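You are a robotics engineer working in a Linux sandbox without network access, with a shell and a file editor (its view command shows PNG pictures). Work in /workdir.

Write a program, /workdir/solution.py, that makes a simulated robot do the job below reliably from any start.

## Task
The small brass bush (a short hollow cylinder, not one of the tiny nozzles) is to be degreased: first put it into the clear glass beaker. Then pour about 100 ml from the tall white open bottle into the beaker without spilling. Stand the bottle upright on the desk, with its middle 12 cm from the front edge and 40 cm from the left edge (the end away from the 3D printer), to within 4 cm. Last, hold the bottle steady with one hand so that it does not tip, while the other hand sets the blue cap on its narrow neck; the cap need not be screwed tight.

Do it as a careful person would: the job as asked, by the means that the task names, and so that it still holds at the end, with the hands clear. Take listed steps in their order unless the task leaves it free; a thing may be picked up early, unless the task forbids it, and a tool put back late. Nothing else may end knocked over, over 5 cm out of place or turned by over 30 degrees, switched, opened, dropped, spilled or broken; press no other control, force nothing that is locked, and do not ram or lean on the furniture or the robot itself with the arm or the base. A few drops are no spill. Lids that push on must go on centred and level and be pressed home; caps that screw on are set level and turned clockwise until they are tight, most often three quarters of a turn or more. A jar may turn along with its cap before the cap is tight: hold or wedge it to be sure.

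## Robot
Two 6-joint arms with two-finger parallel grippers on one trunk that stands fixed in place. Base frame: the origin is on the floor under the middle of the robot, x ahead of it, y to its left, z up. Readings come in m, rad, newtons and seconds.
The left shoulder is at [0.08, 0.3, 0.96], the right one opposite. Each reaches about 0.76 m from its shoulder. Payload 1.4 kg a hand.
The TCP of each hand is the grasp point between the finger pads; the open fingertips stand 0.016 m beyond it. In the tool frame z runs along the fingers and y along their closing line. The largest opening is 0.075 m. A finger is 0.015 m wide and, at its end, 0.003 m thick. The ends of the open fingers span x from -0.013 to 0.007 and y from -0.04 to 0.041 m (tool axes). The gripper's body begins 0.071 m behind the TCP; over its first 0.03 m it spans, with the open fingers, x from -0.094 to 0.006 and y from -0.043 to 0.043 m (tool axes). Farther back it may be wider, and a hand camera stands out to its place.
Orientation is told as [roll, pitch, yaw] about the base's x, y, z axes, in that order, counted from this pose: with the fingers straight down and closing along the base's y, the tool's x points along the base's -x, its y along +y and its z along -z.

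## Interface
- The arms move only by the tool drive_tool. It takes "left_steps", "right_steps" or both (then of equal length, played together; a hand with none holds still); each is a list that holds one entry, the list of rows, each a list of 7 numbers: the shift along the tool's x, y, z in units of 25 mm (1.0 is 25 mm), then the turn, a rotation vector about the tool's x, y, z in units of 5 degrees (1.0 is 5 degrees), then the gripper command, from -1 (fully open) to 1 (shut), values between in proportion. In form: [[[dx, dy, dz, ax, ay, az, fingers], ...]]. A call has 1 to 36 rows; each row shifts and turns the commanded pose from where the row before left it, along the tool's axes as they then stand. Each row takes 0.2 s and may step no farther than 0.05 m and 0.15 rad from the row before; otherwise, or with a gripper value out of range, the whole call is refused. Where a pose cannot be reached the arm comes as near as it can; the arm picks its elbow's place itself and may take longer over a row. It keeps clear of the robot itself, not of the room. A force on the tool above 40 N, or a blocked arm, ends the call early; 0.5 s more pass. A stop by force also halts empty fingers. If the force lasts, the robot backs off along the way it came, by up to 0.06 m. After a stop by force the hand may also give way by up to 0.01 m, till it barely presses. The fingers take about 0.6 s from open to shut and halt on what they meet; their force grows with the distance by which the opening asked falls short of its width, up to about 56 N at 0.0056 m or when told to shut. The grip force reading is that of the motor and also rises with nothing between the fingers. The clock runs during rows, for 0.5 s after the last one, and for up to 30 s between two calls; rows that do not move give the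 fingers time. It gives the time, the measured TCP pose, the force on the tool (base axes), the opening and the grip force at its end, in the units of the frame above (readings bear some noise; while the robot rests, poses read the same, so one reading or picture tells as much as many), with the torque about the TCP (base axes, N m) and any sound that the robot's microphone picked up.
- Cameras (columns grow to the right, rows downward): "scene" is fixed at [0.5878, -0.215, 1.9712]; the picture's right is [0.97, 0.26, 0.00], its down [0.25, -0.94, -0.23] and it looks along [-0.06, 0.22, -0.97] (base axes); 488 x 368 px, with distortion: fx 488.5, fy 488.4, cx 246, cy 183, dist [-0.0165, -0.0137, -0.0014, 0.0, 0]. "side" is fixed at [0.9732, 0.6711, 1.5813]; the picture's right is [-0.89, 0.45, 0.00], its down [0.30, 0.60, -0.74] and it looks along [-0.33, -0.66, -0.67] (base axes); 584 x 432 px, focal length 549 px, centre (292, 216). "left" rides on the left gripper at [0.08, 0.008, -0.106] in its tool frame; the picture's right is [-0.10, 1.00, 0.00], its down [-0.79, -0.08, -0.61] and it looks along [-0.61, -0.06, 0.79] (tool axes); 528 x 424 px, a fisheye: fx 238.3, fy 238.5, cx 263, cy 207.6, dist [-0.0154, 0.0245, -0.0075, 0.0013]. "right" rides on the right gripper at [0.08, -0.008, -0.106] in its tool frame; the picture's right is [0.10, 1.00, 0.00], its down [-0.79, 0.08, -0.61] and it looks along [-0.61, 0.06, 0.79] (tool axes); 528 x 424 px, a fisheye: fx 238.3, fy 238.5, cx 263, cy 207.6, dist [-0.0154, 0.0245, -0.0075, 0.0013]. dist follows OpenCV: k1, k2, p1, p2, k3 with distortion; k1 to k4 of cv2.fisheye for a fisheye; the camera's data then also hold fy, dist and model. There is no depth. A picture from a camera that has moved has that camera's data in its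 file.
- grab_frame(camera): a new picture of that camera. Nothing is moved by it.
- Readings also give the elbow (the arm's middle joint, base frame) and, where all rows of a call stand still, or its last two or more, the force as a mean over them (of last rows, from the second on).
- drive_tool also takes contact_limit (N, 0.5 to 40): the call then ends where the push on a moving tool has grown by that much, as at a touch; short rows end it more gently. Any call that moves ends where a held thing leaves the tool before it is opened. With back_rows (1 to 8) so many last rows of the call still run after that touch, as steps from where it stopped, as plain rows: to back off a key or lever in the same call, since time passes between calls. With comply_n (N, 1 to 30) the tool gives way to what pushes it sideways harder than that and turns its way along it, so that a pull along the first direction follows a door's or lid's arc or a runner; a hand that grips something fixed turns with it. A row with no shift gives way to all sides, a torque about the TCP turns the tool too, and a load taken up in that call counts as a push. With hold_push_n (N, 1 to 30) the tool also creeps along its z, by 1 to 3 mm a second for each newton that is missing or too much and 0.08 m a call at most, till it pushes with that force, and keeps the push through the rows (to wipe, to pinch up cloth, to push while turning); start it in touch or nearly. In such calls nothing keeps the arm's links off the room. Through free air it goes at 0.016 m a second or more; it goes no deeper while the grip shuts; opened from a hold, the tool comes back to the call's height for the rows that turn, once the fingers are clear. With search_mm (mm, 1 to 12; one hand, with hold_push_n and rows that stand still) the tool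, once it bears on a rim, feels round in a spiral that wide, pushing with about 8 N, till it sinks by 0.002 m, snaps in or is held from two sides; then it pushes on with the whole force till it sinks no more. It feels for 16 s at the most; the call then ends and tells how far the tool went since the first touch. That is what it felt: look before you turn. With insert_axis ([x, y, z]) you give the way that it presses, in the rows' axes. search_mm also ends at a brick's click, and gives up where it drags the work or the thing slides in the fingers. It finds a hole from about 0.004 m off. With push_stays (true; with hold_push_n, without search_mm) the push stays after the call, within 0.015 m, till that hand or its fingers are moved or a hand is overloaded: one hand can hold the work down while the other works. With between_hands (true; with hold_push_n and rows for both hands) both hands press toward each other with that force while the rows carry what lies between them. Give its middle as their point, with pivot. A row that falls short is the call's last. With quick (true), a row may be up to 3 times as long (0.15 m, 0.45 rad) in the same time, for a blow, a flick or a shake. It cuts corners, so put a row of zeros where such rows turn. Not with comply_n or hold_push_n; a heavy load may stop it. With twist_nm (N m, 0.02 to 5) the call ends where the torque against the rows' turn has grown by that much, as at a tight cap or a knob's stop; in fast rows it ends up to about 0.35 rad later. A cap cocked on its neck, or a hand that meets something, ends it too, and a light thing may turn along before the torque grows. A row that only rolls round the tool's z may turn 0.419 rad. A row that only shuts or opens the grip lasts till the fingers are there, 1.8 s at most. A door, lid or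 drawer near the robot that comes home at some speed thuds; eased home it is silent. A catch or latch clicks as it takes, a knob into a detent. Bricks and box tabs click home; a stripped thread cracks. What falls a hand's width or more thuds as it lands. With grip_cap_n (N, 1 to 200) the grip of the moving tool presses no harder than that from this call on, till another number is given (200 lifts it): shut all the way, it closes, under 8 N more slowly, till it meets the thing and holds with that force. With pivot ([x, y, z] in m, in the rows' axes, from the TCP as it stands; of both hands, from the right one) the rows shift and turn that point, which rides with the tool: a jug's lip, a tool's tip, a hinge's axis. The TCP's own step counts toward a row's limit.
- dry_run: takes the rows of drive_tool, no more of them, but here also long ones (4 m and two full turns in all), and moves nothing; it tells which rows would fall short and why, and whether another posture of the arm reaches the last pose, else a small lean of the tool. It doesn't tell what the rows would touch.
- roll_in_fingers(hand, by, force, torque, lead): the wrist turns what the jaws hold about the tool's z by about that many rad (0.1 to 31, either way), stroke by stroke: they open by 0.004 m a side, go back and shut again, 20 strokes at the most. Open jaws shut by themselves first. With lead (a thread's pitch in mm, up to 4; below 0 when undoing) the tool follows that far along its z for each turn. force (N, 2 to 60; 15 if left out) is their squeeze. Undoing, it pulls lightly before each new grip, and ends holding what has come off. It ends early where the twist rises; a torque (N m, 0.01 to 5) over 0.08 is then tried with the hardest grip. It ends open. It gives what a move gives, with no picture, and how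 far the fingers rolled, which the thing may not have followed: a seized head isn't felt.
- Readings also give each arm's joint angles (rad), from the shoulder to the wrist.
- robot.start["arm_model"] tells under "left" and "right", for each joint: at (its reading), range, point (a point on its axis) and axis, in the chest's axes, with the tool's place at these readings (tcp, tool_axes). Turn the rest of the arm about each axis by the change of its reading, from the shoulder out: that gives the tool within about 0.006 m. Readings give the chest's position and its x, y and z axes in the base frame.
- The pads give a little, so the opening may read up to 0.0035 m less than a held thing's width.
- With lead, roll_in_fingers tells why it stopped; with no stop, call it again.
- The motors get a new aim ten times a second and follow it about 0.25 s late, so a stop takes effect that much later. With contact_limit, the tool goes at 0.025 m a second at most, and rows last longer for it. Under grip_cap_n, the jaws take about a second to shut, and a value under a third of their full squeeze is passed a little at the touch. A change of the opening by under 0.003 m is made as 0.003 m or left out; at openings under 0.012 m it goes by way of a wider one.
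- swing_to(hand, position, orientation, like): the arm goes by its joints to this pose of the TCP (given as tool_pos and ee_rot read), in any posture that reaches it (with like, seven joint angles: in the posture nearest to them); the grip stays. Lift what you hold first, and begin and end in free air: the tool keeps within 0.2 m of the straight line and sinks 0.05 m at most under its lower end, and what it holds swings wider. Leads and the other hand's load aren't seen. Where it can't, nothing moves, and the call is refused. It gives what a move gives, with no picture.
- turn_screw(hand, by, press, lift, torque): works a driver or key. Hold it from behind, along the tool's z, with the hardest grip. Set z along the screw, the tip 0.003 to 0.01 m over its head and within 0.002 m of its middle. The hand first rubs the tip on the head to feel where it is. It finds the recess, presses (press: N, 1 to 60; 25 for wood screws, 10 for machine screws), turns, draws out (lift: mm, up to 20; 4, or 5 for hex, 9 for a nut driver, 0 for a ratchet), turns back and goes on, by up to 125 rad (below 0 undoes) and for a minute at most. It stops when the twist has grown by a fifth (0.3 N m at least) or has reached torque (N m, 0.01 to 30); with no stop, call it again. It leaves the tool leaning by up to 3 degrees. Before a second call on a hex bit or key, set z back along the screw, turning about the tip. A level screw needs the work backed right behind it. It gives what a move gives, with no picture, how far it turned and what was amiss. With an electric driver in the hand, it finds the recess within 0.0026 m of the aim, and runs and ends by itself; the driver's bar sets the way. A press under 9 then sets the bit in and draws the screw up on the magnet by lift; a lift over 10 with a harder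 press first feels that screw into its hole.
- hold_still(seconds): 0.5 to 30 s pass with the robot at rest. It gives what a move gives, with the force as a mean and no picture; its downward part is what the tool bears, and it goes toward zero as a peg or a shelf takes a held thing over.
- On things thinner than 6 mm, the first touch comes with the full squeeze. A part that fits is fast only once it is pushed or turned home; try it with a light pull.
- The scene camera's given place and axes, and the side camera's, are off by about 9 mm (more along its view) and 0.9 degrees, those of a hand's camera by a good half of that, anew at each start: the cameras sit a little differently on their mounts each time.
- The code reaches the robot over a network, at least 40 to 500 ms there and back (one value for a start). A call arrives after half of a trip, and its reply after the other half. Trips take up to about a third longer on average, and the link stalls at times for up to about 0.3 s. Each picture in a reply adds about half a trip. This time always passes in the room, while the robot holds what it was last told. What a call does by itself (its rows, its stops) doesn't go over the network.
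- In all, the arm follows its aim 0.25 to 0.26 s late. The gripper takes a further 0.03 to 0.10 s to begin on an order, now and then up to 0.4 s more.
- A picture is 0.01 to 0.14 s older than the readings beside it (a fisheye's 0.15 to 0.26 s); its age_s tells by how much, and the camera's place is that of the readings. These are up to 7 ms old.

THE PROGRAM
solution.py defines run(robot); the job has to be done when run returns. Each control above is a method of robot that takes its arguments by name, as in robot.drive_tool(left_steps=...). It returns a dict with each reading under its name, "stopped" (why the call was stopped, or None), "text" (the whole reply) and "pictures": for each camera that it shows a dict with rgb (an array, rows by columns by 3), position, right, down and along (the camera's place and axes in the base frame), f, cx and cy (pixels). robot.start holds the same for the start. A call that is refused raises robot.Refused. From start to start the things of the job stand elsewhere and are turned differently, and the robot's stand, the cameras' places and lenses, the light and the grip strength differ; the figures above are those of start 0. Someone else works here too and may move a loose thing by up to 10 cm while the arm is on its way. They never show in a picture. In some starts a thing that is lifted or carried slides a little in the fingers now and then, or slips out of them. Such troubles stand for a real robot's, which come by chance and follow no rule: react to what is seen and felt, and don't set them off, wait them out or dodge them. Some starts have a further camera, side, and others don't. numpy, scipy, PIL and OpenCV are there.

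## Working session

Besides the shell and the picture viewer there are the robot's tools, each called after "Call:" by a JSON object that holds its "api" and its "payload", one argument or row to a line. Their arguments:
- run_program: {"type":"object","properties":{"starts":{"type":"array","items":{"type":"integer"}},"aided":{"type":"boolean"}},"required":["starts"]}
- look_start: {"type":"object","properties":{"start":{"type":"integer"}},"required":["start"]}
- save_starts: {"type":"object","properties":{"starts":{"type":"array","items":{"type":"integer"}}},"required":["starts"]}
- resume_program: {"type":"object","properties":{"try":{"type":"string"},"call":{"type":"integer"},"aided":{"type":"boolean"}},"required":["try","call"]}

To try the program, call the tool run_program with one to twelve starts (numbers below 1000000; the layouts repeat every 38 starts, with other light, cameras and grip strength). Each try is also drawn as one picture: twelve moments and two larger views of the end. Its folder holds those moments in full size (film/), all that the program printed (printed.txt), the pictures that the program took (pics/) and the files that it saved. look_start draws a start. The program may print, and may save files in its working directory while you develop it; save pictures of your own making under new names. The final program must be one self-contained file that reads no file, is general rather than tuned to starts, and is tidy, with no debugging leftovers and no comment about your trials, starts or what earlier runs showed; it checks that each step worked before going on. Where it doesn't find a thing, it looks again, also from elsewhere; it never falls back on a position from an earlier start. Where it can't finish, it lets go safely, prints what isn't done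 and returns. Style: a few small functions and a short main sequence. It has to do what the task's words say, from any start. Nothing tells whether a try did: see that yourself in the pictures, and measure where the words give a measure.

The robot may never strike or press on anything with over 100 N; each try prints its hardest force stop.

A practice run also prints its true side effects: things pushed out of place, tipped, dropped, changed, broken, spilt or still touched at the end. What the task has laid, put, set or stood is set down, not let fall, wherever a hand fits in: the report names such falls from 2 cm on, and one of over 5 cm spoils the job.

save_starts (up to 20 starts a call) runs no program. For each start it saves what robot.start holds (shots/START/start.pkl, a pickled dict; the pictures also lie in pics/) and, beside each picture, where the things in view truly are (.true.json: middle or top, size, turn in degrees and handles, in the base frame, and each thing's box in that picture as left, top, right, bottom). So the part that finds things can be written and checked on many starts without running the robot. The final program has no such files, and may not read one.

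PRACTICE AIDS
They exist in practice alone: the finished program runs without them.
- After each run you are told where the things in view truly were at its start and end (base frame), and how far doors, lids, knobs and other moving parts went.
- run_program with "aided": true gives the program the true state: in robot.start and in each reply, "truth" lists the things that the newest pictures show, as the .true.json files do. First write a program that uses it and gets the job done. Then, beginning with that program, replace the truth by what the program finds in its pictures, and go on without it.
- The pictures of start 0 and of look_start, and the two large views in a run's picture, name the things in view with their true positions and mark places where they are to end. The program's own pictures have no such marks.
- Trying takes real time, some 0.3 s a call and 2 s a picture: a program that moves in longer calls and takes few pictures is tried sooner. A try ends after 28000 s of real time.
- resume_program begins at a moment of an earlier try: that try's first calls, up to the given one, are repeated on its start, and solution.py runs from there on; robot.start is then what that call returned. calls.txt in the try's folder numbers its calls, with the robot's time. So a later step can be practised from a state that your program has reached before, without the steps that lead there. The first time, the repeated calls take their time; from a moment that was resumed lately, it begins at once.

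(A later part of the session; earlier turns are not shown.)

```bash
cd /workdir && wc -l dev/src/* && cat dev/src/10_geom.py dev/src/25_arm.py
```

```text
  117 dev/src/10_geom.py
  330 dev/src/20_see.py
  162 dev/src/25_arm.py
  150 dev/src/28_plan.py
  243 dev/src/30_scene.py
  124 dev/src/40_steps.py
  241 dev/src/50_bottle.py
  122 dev/src/60_cap.py
   46 dev/src/70_main.py
 1535 total
"""Degrease the brass bush: bush into the beaker, pour 100 ml, stand the bottle, set its cap on.

The hand cameras do all the finding. The same pictures calibrate the arms, whose readings are
some degrees off: the room's straight edges give a camera's bearing, the things give its place.
Poses are 4 x 4 matrices in the base frame; most helpers also take stacks of them.
"""
from contextlib import suppress
from copy import copy
from dataclasses import dataclass

import cv2
import numpy as np
from numpy import radians
from numpy.linalg import inv, norm
from scipy.optimize import least_squares
from scipy.spatial import cKDTree
from scipy.spatial.transform import Rotation

X, Y, Z = np.eye(3)
DESK_HEIGHT = 0.75
DESK_DEPTH = 0.60


class Trouble(Exception):
    """A step cannot be finished."""


class Setback(Trouble):
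    """A step has gone wrong in a way that another try may mend."""


# ---------------------------------------------------------------- poses

def shift(offset):
    offset = np.asarray(offset, float)
    pose = np.tile(np.eye(4), offset.shape[:-1] + (1, 1))
    pose[..., :3, 3] = offset
    return pose


def turn(axis, angle=1.0):
    vector = np.asarray(axis, float) * np.asarray(angle, float)[..., None]
    pose = shift(0 * vector)
    pose[..., :3, :3] = Rotation.from_rotvec(vector.reshape(-1, 3)).as_matrix().reshape(vector.shape + (3,))
    return pose


def place(pose):
    return pose[..., :3, 3]


def rotation_vector(pose):
    return Rotation.from_matrix(pose[..., :3, :3].reshape(-1, 3, 3)).as_rotvec().reshape(place(pose).shape)


def carry(pose, points):
    return points @ pose[..., :3, :3].swapaxes(-1, -2) + place(pose)[..., None, :]


def unit(vectors):
    return vectors / (norm(vectors, axis=-1, keepdims=True) + 1e-12)


def pointing(yaw, tilt):
    """The hand's bearing with a level closing line and the fingers tilted forward from straight down."""
    return turn(Z, yaw) @ turn(Y, np.pi - np.asarray(tilt))


def line(start, end, step=0.02):
    """Poses along the straight way from start (left out) to end."""
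    way, twist = place(end) - place(start), rotation_vector(inv(start) @ end)
    count = int(max(norm(way), 0.25 * norm(twist)) / step) + 1
    share = np.arange(1, count + 1) / count
    return shift(share[:, None] * way) @ start @ turn(twist, share)


def grid(*axes):
    """All combinations of the given values, as one flat array for each axis."""
    return [a.ravel() for a in np.meshgrid(*axes, indexing='ij')]


# ---------------------------------------------------------------- kinematics

LINKS = np.array([0.264, 0.2522, 0.0739])
ELBOW_KINK = 0.2402
WRIST_TO_TCP = np.array([0.044, 0.0, 0.1666])
JOINT_LOW = np.array([-1.9, -1.5, ELBOW_KINK + 0.15, -1.5, -1.5, -2.0])
JOINT_HIGH = np.array([1.9, 2.0, 3.0, 1.5, 1.5, 2.0])


def skeleton(base, joints):
    """Shoulder, elbow, forearm's end and wrist, and the tool's pose."""
    azimuth, pitches = joints[..., 0], np.cumsum(joints[..., 1:4], -1)
    slopes = pitches - [0, ELBOW_KINK, 0]
    outward = np.stack([np.cos(azimuth), np.sin(azimuth), 0 * azimuth], -1)[..., None, :]
    links = (LINKS * np.sin(slopes))[..., None] * outward + (LINKS * np.cos(slopes))[..., None] * Z
    bones = base + np.cumsum(np.concatenate([0.02 * outward, links], -2), -2)
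    tool = (shift(bones[..., 3, :]) @ turn(Z, azimuth) @ turn(Y, pitches[..., 2])
            @ turn(X, joints[..., 4]) @ turn(Z, joints[..., 5]) @ shift(WRIST_TO_TCP))
    return bones, tool


def solve_joints(base, tool, least_bend=0.0):
    """Joint angles for a tool pose, or for the nearest one where it is too far."""
    wrist = place(tool @ shift(-WRIST_TO_TCP)) - base
    azimuth = np.arctan2(wrist[..., 1], wrist[..., 0])
    m = turn(Z, -azimuth) @ tool
    pitch = np.arctan2(m[..., 0, 2], m[..., 2, 2]) % (2 * np.pi)
    out = np.hypot(wrist[..., 0], wrist[..., 1]) - 0.02 - LINKS[2] * np.sin(pitch)
    up = wrist[..., 2] - LINKS[2] * np.cos(pitch)
    a, b = LINKS[:2]
    bend = np.arccos(np.clip((out ** 2 + up ** 2 - a * a - b * b) / (2 * a * b), -1, np.cos(least_bend)))
    shoulder = np.arctan2(out, up) - np.arctan2(b * np.sin(bend), a + b * np.cos(bend))
    elbow = bend + ELBOW_KINK
    return np.stack([azimuth, shoulder, elbow, pitch - shoulder - elbow,
                     -np.arcsin(np.clip(m[..., 1, 2], -1, 1)), np.arctan2(m[..., 1, 0], m[..., 1, 1])], -1)



# ---------------------------------------------------------------- arms

FULL_OPENING = 0.075


@dataclass
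class Hand:
    """How wide a hand is open, what it holds, and that thing's pose in the tool's frame."""
    opening: float = FULL_OPENING
    load: Thing = None
    hold: np.ndarray = None


class Arm:
    """One arm. Joint angles are as read; poses are true ones, by the calibration so far."""

    def __init__(self, robot, name):
        self.robot, self.name = robot, name
        self.side = 1 if name == 'left' else -1
        self.base = np.array([0.06, 0.3 * self.side, 0.96])
        self.errors, self.tips = np.zeros(len(USUAL_ERRORS)), []
        self.note(robot.start)
        self.mount = inv(skeleton(self.base, self.joints)[1]) @ camera_pose(robot.start['pictures'][name])
        self.home, self.aim, self.grip = self.joints, self.joints, -1.0
        self.load, self.hold = None, None       # the held thing and its pose in the tool's frame

    def note(self, reply):
        bearing = Rotation.from_euler('xyz', reply[f'{self.name}_ee_rot']).as_rotvec()
        self.joints = solve_joints(self.base, shift(reply[f'{self.name}_tool_pos']) @ turn(bearing) @ turn(Y, np.pi))
        self.opening, self.time = reply[f'{self.name}_grip_width'], reply['time']

    @property
    def pose(self):
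        return arm_model(self.base, self.joints, self.errors)[1]

    @property
    def hand(self):
        return Hand(self.opening, self.load, self.hold)

    @property
    def holds(self):
        """Whether the fingers are still as far apart as the load is wide."""
        return self.load is not None and self.opening > 1.6 * self.load.radius - 0.003

    def azimuth(self, spot):
        return np.arctan2(spot[1] - self.base[1], spot[0] - self.base[0])

    def joints_for(self, poses):
        joints = solve_joints(self.base + self.errors[15:], poses)
        return joints - joint_errors(joints, self.errors)

    def room(self, poses):
        """About how far each pose is within reach."""
        joints = self.joints_for(poses)
        elbow = np.minimum(joints, solve_joints(self.base + self.errors[15:], poses))[..., 2]
        spare = 0.998 - np.cos((elbow - ELBOW_KINK).clip(0) / 2)
        slack = np.delete(np.minimum(joints - JOINT_LOW, JOINT_HIGH - joints), 2, -1).min(-1)
        return np.where(spare > 0, np.minimum(0.1 * slack, 0.001 + spare / 2), -1)

    def paced(self, way, speed):
        """One set of joint angles for each row along a way, which starts and ends gently."""
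        way = np.concatenate([np.linspace(a, b, 8) for a, b in zip(way, way[1:])])
        tools, steps = skeleton(self.base, way)[1], abs(np.diff(way, axis=0))
        moves = inv(tools[:-1]) @ tools[1:]
        effort = np.max([steps.max(1) / 0.1, steps[:, 2] / (0.15 * np.maximum(way[1:, 2] - ELBOW_KINK, 0.2)),
                         norm(place(moves), axis=1) / 0.035, norm(rotation_vector(moves), axis=1) / 0.12], 0)
        effort = np.r_[0, np.cumsum(effort / speed + 1e-9)]
        index = np.arange(int(effort[-1]) + 1)
        if len(index) > 2:
            index = np.arange(len(index) + 2)
        pace = np.minimum(np.minimum(index + 1, len(index) - index), 3)
        return np.stack([np.interp(np.cumsum(pace) / pace.sum() * effort[-1], effort, q) for q in way.T], -1)

    def drive(self, aims, **options):
        """Commands these joint angles, one set a row. Tells whether all rows ran."""
        for first in range(0, len(aims), 36):
            tools = skeleton(self.base, np.vstack([self.aim, aims[first:first + 36]]))[1]
            moves = inv(tools[:-1]) @ tools[1:]
            rows = np.c_[place(moves) / 0.025, rotation_vector(moves) / radians(5), np.full(len(moves), self.grip)]
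            reply = self.robot.drive_tool(**{f'{self.name}_steps': [rows.tolist()]}, **options)
            self.note(reply)
            halted = reply['stopped'] or norm(place(tools[-1] - skeleton(self.base, self.joints)[1])) > 0.045
            self.aim = self.joints if halted else aims[first:first + 36][-1]
            if self.load is not None and not self.holds:
                lost, self.load = self.load, None
                raise Setback(f'the {lost.name} does not stay in the fingers')
            if halted:
                return False
        return True

    def follow(self, way, speed=1.0):
        """Goes through these joint angles. The command leads them by what the soft joints have trailed."""
        tools = skeleton(self.base, np.vstack([self.aim, self.joints, way]))[1]
        commanded, reached = tools[:2]
        lead = place(commanded - reached).clip(-0.022, 0.022)
        if norm(place(tools[-1] - reached)) > 0.02:
            lead[2] = max(lead[2], 0)
        twist = turn(rotation_vector(inv(reached) @ commanded).clip(-0.05, 0.05))
        return self.command(shift(lead) @ tools[2:] @ twist, speed)

    def command(self, tools, speed):
        return self.drive(self.paced(np.vstack([self.aim, solve_joints(self.base, tools, least_bend=0.14)]), speed))

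    def nudge(self, offset):
        """Shifts the command slowly. Gives how far the hand has moved."""
        before = self.pose
        self.command(shift(offset) @ skeleton(self.base, self.aim)[1], 0.06)
        return place(self.pose - before)

    def reach(self, poses, speed):
        """Goes through these poses, and on to the last if it is stopped on the way."""
        way = self.joints_for(poses).reshape(-1, 6)
        for _ in range(3):
            if self.follow(way, speed):
                return
            way = way[min(abs(way - self.joints).max(1).argmin() + 1, len(way) - 1):]
        raise Trouble(f'the {self.name} arm is blocked')

    def settle(self, pose, within=0.002, tries=5):
        """Corrects the command until the hand is at the pose."""
        for _ in range(tries):
            if norm(place(self.pose - pose)) < within and norm(rotation_vector(inv(pose) @ self.pose)) < 10 * within:
                break
            self.follow(self.joints_for(pose))

    def glide(self, pose, stride=1.0, speed=0.5):
        """Goes straight to the pose, aiming anew after each stride. Tells whether nothing stopped it."""
        return all(self.follow(self.joints_for(line(self.pose, goal)), speed) for goal in line(self.pose, pose, stride))

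    def land(self):
        """Sinks from just above the desk until the hand, or its load, rests on it lightly."""
        for push in range(3):
            moved = self.nudge(-0.005 * Z)
            DBG('  land', (1e3 * moved).round(1), 'elbow', np.degrees(self.joints[2]).round())
            if push and moved[2] > -0.003:
                break

    def rise(self):
        """Goes straight up out of the things on the desk, as far as the arm reaches."""
        poses = shift(np.outer(np.arange(0.02, DESK_HEIGHT + 0.23 - place(self.pose)[2], 0.02), Z)) @ self.pose
        poses = poses[np.cumprod(self.room(poses) > 0).astype(bool)]
        if len(poses):
            self.follow(self.joints_for(poses), 0.7)

    def rest(self, rows=1, **options):
        return self.drive(np.tile(self.aim, (rows, 1)), **options)

    def open(self, width=FULL_OPENING):
        self.grip = max(1 - 2 * width / FULL_OPENING, -1.0)
        self.load = None
        self.rest(2)

    def squeeze(self, force):
        self.grip = 1.0
        self.rest(5, grip_cap_n=force)

    def look(self, rows=1):
        if rows:
            self.rest(rows)
        return View(self, self.robot.grab_frame(camera=self.name)['pictures'][self.name], self.opening)
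```

```bash
cd /workdir && cat dev/src/20_see.py dev/src/28_plan.py
```

```text
# ---------------------------------------------------------------- shapes

@dataclass(eq=False)
class Thing:
    """A solid of revolution. Its own frame has the origin under its middle and z up its axis."""
    name: str
    profile: tuple        # (radius, height) from the foot to the top
    tint: tuple           # the mix of log red, green and blue in which it outshines the desk
    contrast: float       # by about how much at the least

    @property
    def radius(self):
        return self.profile[0][0]

    @property
    def height(self):
        return self.profile[-1][1]


GREY = (1 / 3, 1 / 3, 1 / 3)
BUSH = Thing('brass bush', ((0.008, 0), (0.008, 0.016)), (1, 0, -1), 0.6)
BEAKER = Thing('beaker', ((0.035, 0), (0.035, 0.095)), GREY, 0.15)
BOTTLE = Thing('bottle', ((0.033, 0), (0.033, 0.110), (0.0135, 0.137), (0.0135, 0.155)), GREY, 0.8)
CAP = Thing('cap', ((0.017, 0), (0.017, 0.016)), (-1, 0, 1), 0.6)


def outline(thing, eye, detail=6):
    """Points round a thing's silhouette as seen from eye, both in its own frame."""
    radius, height = np.array(thing.profile, float).T
    away, above = norm(eye[..., :2], axis=-1, keepdims=True), eye[..., 2:]
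    flare = np.diff(radius) / np.diff(height)
    grazing = np.arccos(np.clip((radius[1:] + flare * (above - height[1:])) / away, -1, 1))
    grazing = np.concatenate([np.pi * (above < 0), grazing, np.pi * (above > height[-1])], -1)
    knots = 2 * len(radius)
    blend = np.maximum(0, 1 - abs(np.arange((knots - 1) * detail + 1)[:, None] / detail - np.arange(knots)))
    blend = np.concatenate([blend, blend[-2::-1]])
    angle = np.repeat(grazing, 2, -1)[..., 1:-1] @ blend.T
    angle[..., len(blend) // 2 + 1:] *= -1
    angle += np.arctan2(eye[..., 1:2], eye[..., :1])
    radius, height = blend @ np.repeat(radius, 2), blend @ np.repeat(height, 2)
    return np.stack([radius * np.cos(angle), radius * np.sin(angle), height + 0 * angle], -1)


# Cross-sections along the tool's z: (z, least x, most x, thickness). A finger's start at its pad.
FINGER = ((0.016, -0.011, 0.006, 0.003), (0.0, -0.022, 0.006, 0.009), (-0.02, -0.04, 0.006, 0.019),
          (-0.03, -0.06, 0.006, 0.025), (-0.042, -0.097, 0.006, 0.031), (-0.06, -0.097, 0.006, 0.031))
PALM = ((-0.06, -0.097, 0.008, 0.045), (-0.085, -0.097, 0.008, 0.045))
MOTOR = ((-0.085, -0.074, -0.014, 0.03), (-0.17, -0.074, -0.014, 0.03))
FINGERTIP = np.array([0.006, 0.0015, 0.016])
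CAMERA_RADIUS = 0.016


def hand_parts(opening):
    """The corners of each cross-section of the two fingers, the palm and the motor."""
    def sections(rows, inner, sign):
        return np.array([[(x, sign * y, z) for x, y in ((back, inner(t)), (front, inner(t)), (front, outer), (back, outer))]
                         for z, back, front, t in rows for outer in [max(inner(t), 0) + t]])
    return ([sections(FINGER, lambda t: opening / 2, sign) for sign in (1, -1)]
            + [sections(rows, lambda t: -t, 1) for rows in (PALM, MOTOR)])


# ---------------------------------------------------------------- pictures

class View:
    """A picture from a hand's camera, with the joint readings that go with it."""

    def __init__(self, arm, picture, opening):
        self.arm, self.opening = arm, opening
        self.joints = solve_joints(arm.base, camera_pose(picture) @ inv(arm.mount))
        self.focal = np.array([picture['f'], picture['fy']])
        self.centre = np.array([picture['cx'], picture['cy']])
        angle = np.linspace(0, 1.3, 300)
        self.lens = angle, angle * np.polyval([*picture['dist'][::-1], 1], angle ** 2)
        self.rgb = cv2.GaussianBlur(picture['rgb'].astype(np.float32), (0, 0), 0.6)
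        self.logs = np.log(self.rgb + 6)
        self.free = self.unhidden()
        self.lines = self.straight_edges()

    @property
    def camera(self):
        return arm_model(self.arm.base, self.joints, self.arm.errors)[1] @ mount_model(self.arm.mount, self.arm.errors)

    def pixels(self, points):
        """Where points of the camera's frame show."""
        off_axis = np.hypot(points[..., 0], points[..., 1]) + 1e-9
        bent = np.interp(np.arctan2(off_axis, points[..., 2]), *self.lens)
        return points[..., :2] * (bent / off_axis)[..., None] * self.focal + self.centre

    def rays(self, pixels):
        flat = (pixels - self.centre) / self.focal
        angle = np.interp(norm(flat, axis=-1, keepdims=True), *self.lens[::-1])
        return np.concatenate([unit(flat) * np.sin(angle), np.cos(angle)], -1)

    def project(self, points):
        return self.pixels(carry(inv(self.camera), points))

    def unhidden(self):
        """1 where the picture shows the room, 0 on the own hand and outside the lens."""
        free = np.zeros(self.rgb.shape[:2], np.float32)
        cv2.circle(free, self.centre.astype(int).tolist(), int(1.08 * self.focal[0]), 1, -1)
        to_camera = inv(mount_model(self.arm.mount, self.arm.errors))
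        for part in hand_parts(self.opening):
            for pair in zip(part, part[1:]):
                corners = np.concatenate(pair)
                points = (corners[:, None] + corners).reshape(-1, 3) / 2
                cv2.fillConvexPoly(free, cv2.convexHull(self.pixels(carry(to_camera, points)).astype(np.int32)), 0)
        return cv2.erode(free, np.ones((9, 9)), borderValue=0)

    def without(self, points, margin=3):
        """This view with what covers these points left out."""
        view, cover = copy(self), np.zeros_like(self.free)
        cv2.fillConvexPoly(cover, cv2.convexHull(self.project(points).round().astype(np.int32)), 1)
        view.free = self.free * (1 - cv2.dilate(cover, np.ones((2 * margin + 1, 2 * margin + 1))))
        return view

    def straight_edges(self):
        """For each straight edge: the normal of its plane, the ray to its middle, its angular error."""
        grey = (16 * np.sqrt(self.rgb.mean(-1))).clip(0, 255).astype(np.uint8)
        ends = cv2.createLineSegmentDetector(cv2.LSD_REFINE_STD, 1.0, 0.6, 1.0).detect(grey)[0]
        ends = np.zeros((0, 2, 2)) if ends is None else ends.reshape(-1, 2, 2)
        length = norm(ends[:, 0] - ends[:, 1], axis=-1)
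        keep = (length > 14) & (sample(self.free, ends).min(-1) > 0.5)
        rays = self.rays(ends[keep])
        return unit(np.cross(rays[:, 0], rays[:, 1])), unit(rays.sum(1)), 0.005 + 0.35 / length[keep]


def camera_pose(picture):
    axes = np.array([picture['right'], picture['down'], picture['along']]).T
    return shift(picture['position']) @ turn(Rotation.from_matrix(axes).as_rotvec())


def sample(image, pixels):
    flat = np.float32(pixels).reshape(-1, 2)
    sheet = np.resize(flat, (len(flat) // 1024 + 1, 1024, 2))
    values = cv2.remap(image, sheet, None, cv2.INTER_LINEAR).reshape(-1, *image.shape[2:])
    return values[:len(flat)].reshape(pixels.shape[:-1] + image.shape[2:])


def pieces(pixels):
    """Middles, outward normals and lengths of the pieces of an outline in the picture."""
    step = np.diff(pixels, axis=-2)
    return pixels[..., 1:, :] - step / 2, unit(step[..., ::-1] * [-1, 1]), norm(step, axis=-1)


def silhouette(view, thing, pose, detail):
    to_camera = inv(view.camera) @ pose
    points = outline(thing, place(inv(to_camera)), detail)
    return points, *pieces(view.pixels(carry(to_camera, points)))


def match(views, thing, poses, width):
    """How well the thing stands out at each pose, from -1 to 1; hidden outline counts for nothing."""
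    total, seen = 0, 0
    for view in views:
        _, middle, normal, length = silhouette(view, thing, poses, 4)
        weight = sample(view.free, middle) * length / length.sum(-1, keepdims=True)
        shade = cv2.GaussianBlur(view.logs @ np.float32(thing.tint), (0, 0), width / 3)
        step = sample(shade, middle - width * normal) - sample(shade, middle + width * normal)
        score = np.interp(step / thing.contrast, (-1, 1, 4, 8), (-1, 1, 1, 0))
        if thing is BOTTLE:         # before the light wall, a faint edge of either sign has to do
            along = width * normal[..., ::-1] * [-1, 1]
            askew = sample(shade, middle - along) - sample(shade, middle + along)
            score = np.where(abs(step) < 0.5, 0.8 * (step ** 2 - askew ** 2) / (step ** 2 + askew ** 2 + 0.01), score)
        total = total + (weight * score).sum(-1)
        seen = seen + weight.sum(-1)
    return total / np.maximum(seen, 0.7 * np.sqrt(len(views)))


def search(views, thing, low, high, width=2.0, taken=()):
    """The best place on the desk between two corners and off the taken (spot, radius) pairs, and its match."""
    for step in (0.005, 0.0015):
        x, y = grid(*[np.arange(a, b + step, step) for a, b in zip(low, high)])
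        feet = np.stack([x, y, np.full_like(x, DESK_HEIGHT)], -1)
        scores = np.concatenate([match(views, thing, shift(part), width)
                                 for part in np.array_split(feet, len(feet) // 4000 + 1)])
        for spot, radius in taken:
            scores[norm(feet - spot, axis=-1) < radius + thing.radius - 0.005] = -1
        best = feet[scores.argmax()]
        low, high = best[:2] - 0.006, best[:2] + 0.006
    return best, scores.max()


def trace(view, thing, pose, span):
    """Looks across the expected outline for the real one.

    Gives outline points in the thing's frame, the planes through the lens that they
    are seen in, and the share of the outline that each stands for.
    """
    points, middle, normal, length = silhouette(view, thing, pose, 10)
    across = np.arange(-span - 1, span + 1.01, 0.25)
    comb = middle[:, None] + across[:, None] * normal[:, None]
    colour, shade = sample(view.rgb, comb), sample(view.logs, comb) @ thing.tint
    jump = norm(colour[:, :-8] - colour[:, 8:], axis=-1)
    rise = jump / 45 if thing is BOTTLE else (shade[:, :-8] - shade[:, 8:]) / thing.contrast
    strength = jump * np.clip(rise, 0, 1)
    peak = (strength * np.exp(-0.5 * (across[4:-4] / span) ** 2)).argmax(1)
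    rows = np.arange(len(peak))
    near = np.maximum(strength - 0.7 * strength[rows, peak, None], 0) * (abs(np.arange(strength.shape[1]) - peak[:, None]) < 6)
    edge = middle + (near @ across[4:-4] / (near.sum(1) + 1e-9))[:, None] * normal
    along = normal[:, ::-1] * [-1, 1]
    askew = norm(sample(view.rgb, edge + 2 * along) - sample(view.rgb, edge - 2 * along), axis=-1) / (jump[rows, peak] + 1e-9)
    good = (rise[rows, peak] > 0.3) & (askew < 0.7) & (sample(view.free, edge) > 0.5) & (length > 0.05)
    planes = unit(np.cross(view.rays(edge), view.rays(edge + along)))
    return ((points[1:] + points[:-1]) / 2)[good], planes[good], (length / length.sum())[good]


def soften(errors, scale=1.0):
    """Residuals whose squares grow only slowly for outliers."""
    return np.sign(errors) * scale * np.sqrt(np.log1p((errors / scale) ** 2))


def off_plane(points, planes):
    """How far points of the camera's frame lie from their planes, in about pixels."""
    return 240 * (unit(points) * planes).sum(-1)


def measure(views, thing, pose, slack, lean=1e-4, spans=(5, 3, 2)):
    """Fits a thing's pose to its outlines. Gives the pose, the traces and the share of outline that fits."""
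    middle = shift(Z * thing.height / 2)
    lenses = [inv(view.camera) for view in views]
    prior = np.r_[np.broadcast_to(slack, 3), lean, lean, 0.25]       # the last is the blur's share in the size, in pixels

    def moved(change):
        return shift(change[:3]) @ pose @ middle @ turn([*change[3:5], 0]) @ inv(middle)

    def misses(change):
        return np.concatenate([off_plane(carry(lens @ moved(change), points), planes)
                               for lens, (points, planes, _) in zip(lenses, traces)]) + change[5]

    change = np.zeros(6)
    for span in spans:
        traces = [trace(view, thing, moved(change), span) for view in views]
        shares = np.concatenate([share for _, _, share in traces])
        change = least_squares(lambda c: np.r_[soften(misses(c), span / 4) * 10 * np.sqrt(shares), c / prior],
                               change, x_scale=prior, method='lm').x
    return moved(change), traces, shares[abs(misses(change)) < 1].sum() / len(views)


def fingertips(view):
    """The fingertips that stand out against a light wall, as (point of the tool, ray) pairs."""
    found = []
    to_camera = inv(mount_model(view.arm.mount, view.arm.errors))
    for sign in (1, -1) if view.opening > 0.03 else (0,):
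        tip = (FINGERTIP + Y * view.opening / 2) * [1, sign, 1]
        pixel, root = view.pixels(carry(to_camera, np.array([tip, tip + [0, sign * 0.004, -0.02]])))
        outward = unit(pixel - root)
        along, across = np.mgrid[-30:22:0.25, -24:24:0.25]
        window = pixel + along[..., None] * outward + across[..., None] * outward[::-1] * [-1, 1]
        grey = sample(view.rgb.mean(-1), window)
        dark, light = np.percentile(grey[:40], 5), np.median(grey[-60:])
        _, labels, stats, _ = cv2.connectedComponentsWithStats(np.uint8(grey < (dark + light) / 2))
        if light < 1.6 * dark or len(stats) < 2:
            continue
        finger = labels == 1 + stats[1:, cv2.CC_STAT_AREA].argmax()
        end = finger & (along > along[finger].max() - 3)
        if along[end].max() < 20 and np.ptp(across[end]) < 10:
            found.append((tip, view.rays(window[end].mean(0) + outward)))
    return found


# ---------------------------------------------------------------- calibration

# An arm's errors: six joint offsets, the sag of three joints, the camera's turn and shift
# on its mount, the shoulder's shift. Together they leave the TCP about where it reads at the home pose.
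USUAL_ERRORS = np.r_[radians([0.8, 1.6, 1.8, 4, 2, 4, 0.6, 0.9, 0.7, 0.5, 0.5, 0.5]), 0.004, 0.004, 0.006, 0.04, 0.03, 0.02]
LEVERS = np.array([[1, 0, 0], [0.7, 1, 0], [0.3, 0.4, 1]])


def joint_errors(joints, errors):
    sag = np.sin(np.cumsum(joints[..., 1:4], -1) - [0, ELBOW_KINK, 0]) @ LEVERS * errors[..., 6:9]
    return errors[..., :6] + sag @ np.eye(6)[1:4]


def mount_model(mount, errors):
    return mount @ shift(errors[..., 12:15]) @ turn(errors[..., 9:12])


def arm_model(base, joints, errors):
    return skeleton(base + errors[..., None, 15:], joints + joint_errors(joints, errors))


def stack(groups, widths):
    """Joins the groups' arrays column by column, with a first column that tells each row's group."""
    columns = [np.concatenate([np.zeros((0, w)), *[np.reshape(g[i], (-1, w)) for g in groups]])
               for i, w in enumerate(widths)]
    return np.repeat(np.arange(len(groups)), [len(g[0]) for g in groups]).astype(int), *columns


def calibrate(arms, views, sightings, scales=(1,)):
    """Fits the arms' errors and the things' places to all that was seen.

    A sighting is (view, spot, trace); a spot is the foot of a thing, which is updated in place.
    """
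    spots = list({id(spot): spot for _, spot, _ in sightings}.values())
    arm_of = [arms.index(view.arm) for view in views]
    bases = np.array([view.arm.base for view in views])[:, None]
    joints, mounts = np.array([view.joints for view in views]), np.array([view.arm.mount for view in views])
    line_view, normals, middles, spread = stack([view.lines for view in views], (3, 3, 1))
    which, points, planes, shares = stack([seen for _, _, seen in sightings], (3, 3, 1))
    edge_view = np.array([views.index(view) for view, _, _ in sightings], int)[which]
    edge_spot = np.array([[id(s) for s in spots].index(id(spot)) for _, spot, _ in sightings], int)[which]
    tip_arm, tips, tip_rays = stack([([t for t, _ in arm.tips], [r for _, r in arm.tips]) for arm in arms], (3, 3))
    start = np.concatenate([arm.errors for arm in arms] + [spot[:2] for spot in spots])
    count = len(arms) * len(USUAL_ERRORS)
    shoulders, homes = np.array([arm.base for arm in arms])[:, None], np.array([arm.home for arm in arms])

    def residuals(values, scale):
        errors, feet = values[:count].reshape(len(arms), -1), values[count:].reshape(-1, 2)
        cameras = arm_model(bases, joints, errors[arm_of])[1] @ mount_model(mounts, errors[arm_of])
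        axes = cameras[line_view, :3, :3]
        askew = np.einsum('nij,nj->ni', axes, normals) / np.sqrt(1.05 - np.einsum('nij,nj->ni', axes, middles) ** 2)
        askew = np.take_along_axis(askew, abs(askew).argmin(1)[:, None], 1) / spread
        in_room = points + np.c_[feet, np.full(len(feet), DESK_HEIGHT)][edge_spot]
        missed = off_plane(carry(inv(cameras)[edge_view], in_room[:, None])[:, 0], planes)
        lenses = inv(mount_model(np.array([arm.mount for arm in arms]), errors))
        return np.r_[0.5 * scale * np.tanh(askew[:, 0] / scale),
                     soften(missed, scale ** 2) * 5 * np.sqrt(shares[:, 0]),
                     soften(800 * (unit(carry(lenses[tip_arm], tips[:, None])[:, 0]) - tip_rays), 3 * scale).ravel(),
                     place(arm_model(shoulders, homes, errors)[1] - skeleton(shoulders, homes)[1]).ravel() / 0.002,
                     (errors / USUAL_ERRORS).ravel(), (values - start)[count:] / 0.1]

    values = start
    for scale in scales:
        values = least_squares(residuals, values, args=(1.5 * scale,), x_scale=0.01, method='lm', ftol=1e-4).x
    for arm, errors in zip(arms, values[:count].reshape(len(arms), -1)):
        arm.errors = errors
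    for spot, foot in zip(spots, values[count:].reshape(-1, 2)):
        spot[:2] = foot



# ---------------------------------------------------------------- clearance

def box(low, high):
    """A block: its middle, its half sizes, and a radius that is added round its plan."""
    return [*np.add(low, high) / 2, *np.subtract(high, low) / 2, 0]


def post(x, y, radius, height, foot=0.0):
    return [x, y, foot + height / 2, 0, 0, height / 2, radius]


TRUNK = box((-0.4, -0.45, 0), (0.17, 0.45, 0.94))
# The workplace, from the desk's front left corner.
FURNISHINGS = np.array([
    box((0.05, 0.09, -0.7), (0.7, 1, 0.17)),         # next desk
    box((0.68, -2, -0.7), (1, 1, 2)),                # wall
    box((0.47, -2, 0.41), (1, 1, 2)),                # bins on the wall
    box((0.16, -2, 0), (0.7, -0.75, 0.7)),           # printer
    box((0.03, -2, 0), (0.2, -0.76, 0.15)),          # its base
    box((0.2, -0.72, 0), (0.32, -0.61, 0.25)),       # test tower and spray bottle
    post(0.412, -0.553, 0.085, 0.075),               # bowl
    post(0.061, -0.585, 0.055, 0.005),               # note pad
    post(0.268, -0.452, 0.045, 0.015),               # nozzle packet
    post(0.158, -0.092, 0.028, 0.005),               # key tags
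    post(0.25, -0.113, 0.028, 0.005)])


def block_distance(points, block):
    x, y, up = np.moveaxis(abs(points - np.float32(block[:3])) - np.float32(block[3:6]), -1, 0)
    flat = np.hypot(x.clip(0), y.clip(0)) + np.maximum(x, y).clip(None, 0) - np.float32(block[6])
    return np.hypot(flat.clip(0), up.clip(0)) + np.maximum(flat, up).clip(None, 0)


def between(a, b, spacing):
    """Evenly spread blends of two arrays of points, ends included."""
    return np.linspace(a, b, int(norm(a - b, axis=-1).max() / spacing) + 2)


def hand_points(opening, spacing=0.035):
    """Points on the hand, in the tool's frame."""
    points = []
    for part in hand_parts(opening):
        for a, b in zip(part, part[1:]):
            sheet = between(a, b, spacing)
            sheet = between(sheet[..., [0, 3], :], sheet[..., [1, 2], :], 0.025)
            points.append(between(sheet[..., 0, :], sheet[..., 1, :], 0.032).reshape(-1, 3))
    return np.unique(np.concatenate(points).round(5), axis=0)


def thing_points(thing):
    rings = np.concatenate([between(np.array(a), np.array(b), 0.03)[:-1] for a, b in zip(thing.profile, thing.profile[1:])]
                           + [[thing.profile[-1]]])
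    return carry(turn(Z, np.arange(12) * np.pi / 6), rings[:, :1] * X + rings[:, 1:] * Z).reshape(-1, 3)


def arm_balls(arm, joints, hand):
    """Balls that cover the arm from its elbow on, and its load: middles, radii, and which may touch the desk."""
    bones, tool = arm_model(arm.base, joints, arm.errors)
    unturned = arm_model(arm.base, joints * [1, 1, 1, 1, 0, 0], arm.errors)[1]
    links = np.concatenate([np.linspace(bones[..., 1, :], bones[..., 2, :], 6, axis=-2), bones[..., 3:, :],
                            carry(unturned, np.array([[-0.105, 0, -0.175]]))], -2)
    camera = place(arm.mount) + np.outer([0.005, -0.025, -0.055], X) - 0.005 * Z
    own = hand_points(hand.opening)
    held = np.zeros((0, 3)) if hand.load is None else carry(hand.hold, thing_points(hand.load))
    middles = np.concatenate([links, carry(tool, np.concatenate([camera, own, held]))], -2)
    counts = [links.shape[-2], len(camera), len(own), len(held)]
    low = np.r_[np.zeros(sum(counts[:2]), bool), own[:, 2] > -0.025, np.ones(len(held), bool)]
    return np.float32(middles), np.repeat([0.04, 0.013, 0, 0], counts), low


def risk(margins):
    """What speaks against a way that has these margins."""
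    return np.where(margins > 0, np.exp(-margins.clip(0) / 0.005), np.inf)


def best_of(faults, ways):
    """The least fault and its way."""
    return (faults.min(), ways[faults.argmin()]) if len(faults) else (np.inf, None)


def choose(options, complaint):
    """The option that begins with the least fault."""
    best = min(options, key=lambda option: option[0], default=(np.inf,))
    if best[0] == np.inf:
        raise Trouble(complaint)
    return best


class Space:
    """What one arm has to keep clear of: the desk, some blocks and the other arm."""

    def __init__(self, arm, blocks, other):
        self.arm, self.blocks = arm, blocks
        middles, radii, _ = other
        self.trees = {radius: cKDTree(middles[..., radii == radius, :].reshape(-1, 3)) for radius in set(radii)}

    def apart(self, points):
        """How far points are from the other arm."""
        return np.min([tree.query(points, distance_upper_bound=0.09 + radius)[0] - radius - 0.004
                       for radius, tree in self.trees.items()], 0)

    def sight_gaps(self, eyes, target):
        """How far the other arm stays from the lines of sight to a target."""
        return self.apart(np.linspace(eyes, target, 12, axis=-2)[..., :-2, :]).min(-1)

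    def gaps(self, joints, hand, landing=False):
        """The least gap at each set of joint angles. In landing, fingertips and load may near the desk."""
        middles, radii, low = arm_balls(self.arm, joints, hand)
        gaps = middles[..., 2] - DESK_HEIGHT + landing * (0.006 + 0.02 * low)
        for block in self.blocks:
            gaps = np.minimum(gaps, block_distance(middles, block))
        return (np.minimum(gaps, self.apart(middles)) - radii).min(-1)

    def margins(self, ways, hand):
        """For each row of poses, the least gap or spare reach; 0.025 and more count as plenty."""
        margins = np.minimum(self.arm.room(ways).min(-1), 0.025)
        for part in np.array_split(np.flatnonzero(margins > 0), len(ways) // 100 + 1):
            if len(part):
                gaps = self.gaps(self.arm.joints_for(ways[part]), hand, landing=True)
                margins[part] = np.minimum(margins[part], gaps.min(-1))
        return margins

    def route(self, goal, hand):
        """Joint angles of a short way to the goal with clearance, by two random via points; or None."""
        arm, chance = self.arm, np.random.default_rng(0)
        ends = np.array([arm.joints, arm.joints_for(goal)])
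        end_poses = arm_model(arm.base, ends, arm.errors)[1]
        end_gaps = self.gaps(ends, hand)
        offsets, spread = np.zeros((1, 2, 5)), np.array([0.08, 0.08, 0.08, 0.3, 0.2])
        for attempt in range(7):
            vias = shift(offsets[..., :3] + place(end_poses)) @ turn(Z, offsets[..., 3]) @ shift(-place(end_poses)) @ end_poses
            vias = solve_joints(arm.base, skeleton(arm.base, arm.joints_for(vias @ turn(Y, offsets[..., 4])))[1], least_bend=0.5)
            vias = vias.clip(JOINT_LOW, JOINT_HIGH)
            if not attempt:
                vias = ends[None]
            knots = np.stack(np.broadcast_arrays(ends[0], vias[:, 0], vias[:, 1], ends[1]), 1)
            ways = np.concatenate([np.linspace(knots[:, i], knots[:, i + 1], n, axis=1) for i, n in enumerate((8, 18, 8))], 1)
            track = place(arm_model(arm.base, ways, arm.errors)[1])
            from_ends = (norm(track[:, :, None] - place(end_poses), axis=-1) - 0.02).clip(0)
            wanted = (end_gaps + 0.4 * from_ends).min(-1).clip(None, 0.03)
            lack = ((wanted - self.gaps(ways, hand)) / (wanted.clip(0) + 0.005)).max(1).clip(0.1)
            length = (norm(np.diff(track, axis=1), axis=-1) + 0.1 * abs(np.diff(ways, axis=1)).max(-1)).sum(1)
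            best = np.argmin(length + 1.5 * lack)
            if lack[best] < 0.2 and attempt != 1:
                break
            guess = offsets[best] if attempt else np.array([-0.02, 0, 0.06, 0, 0])
            offsets = np.r_[offsets[best, None], guess + spread * 0.8 ** attempt * chance.normal(size=(50, 2, 5))]
        return knots[best, 1:] if lack[best] < 0.6 else None
```

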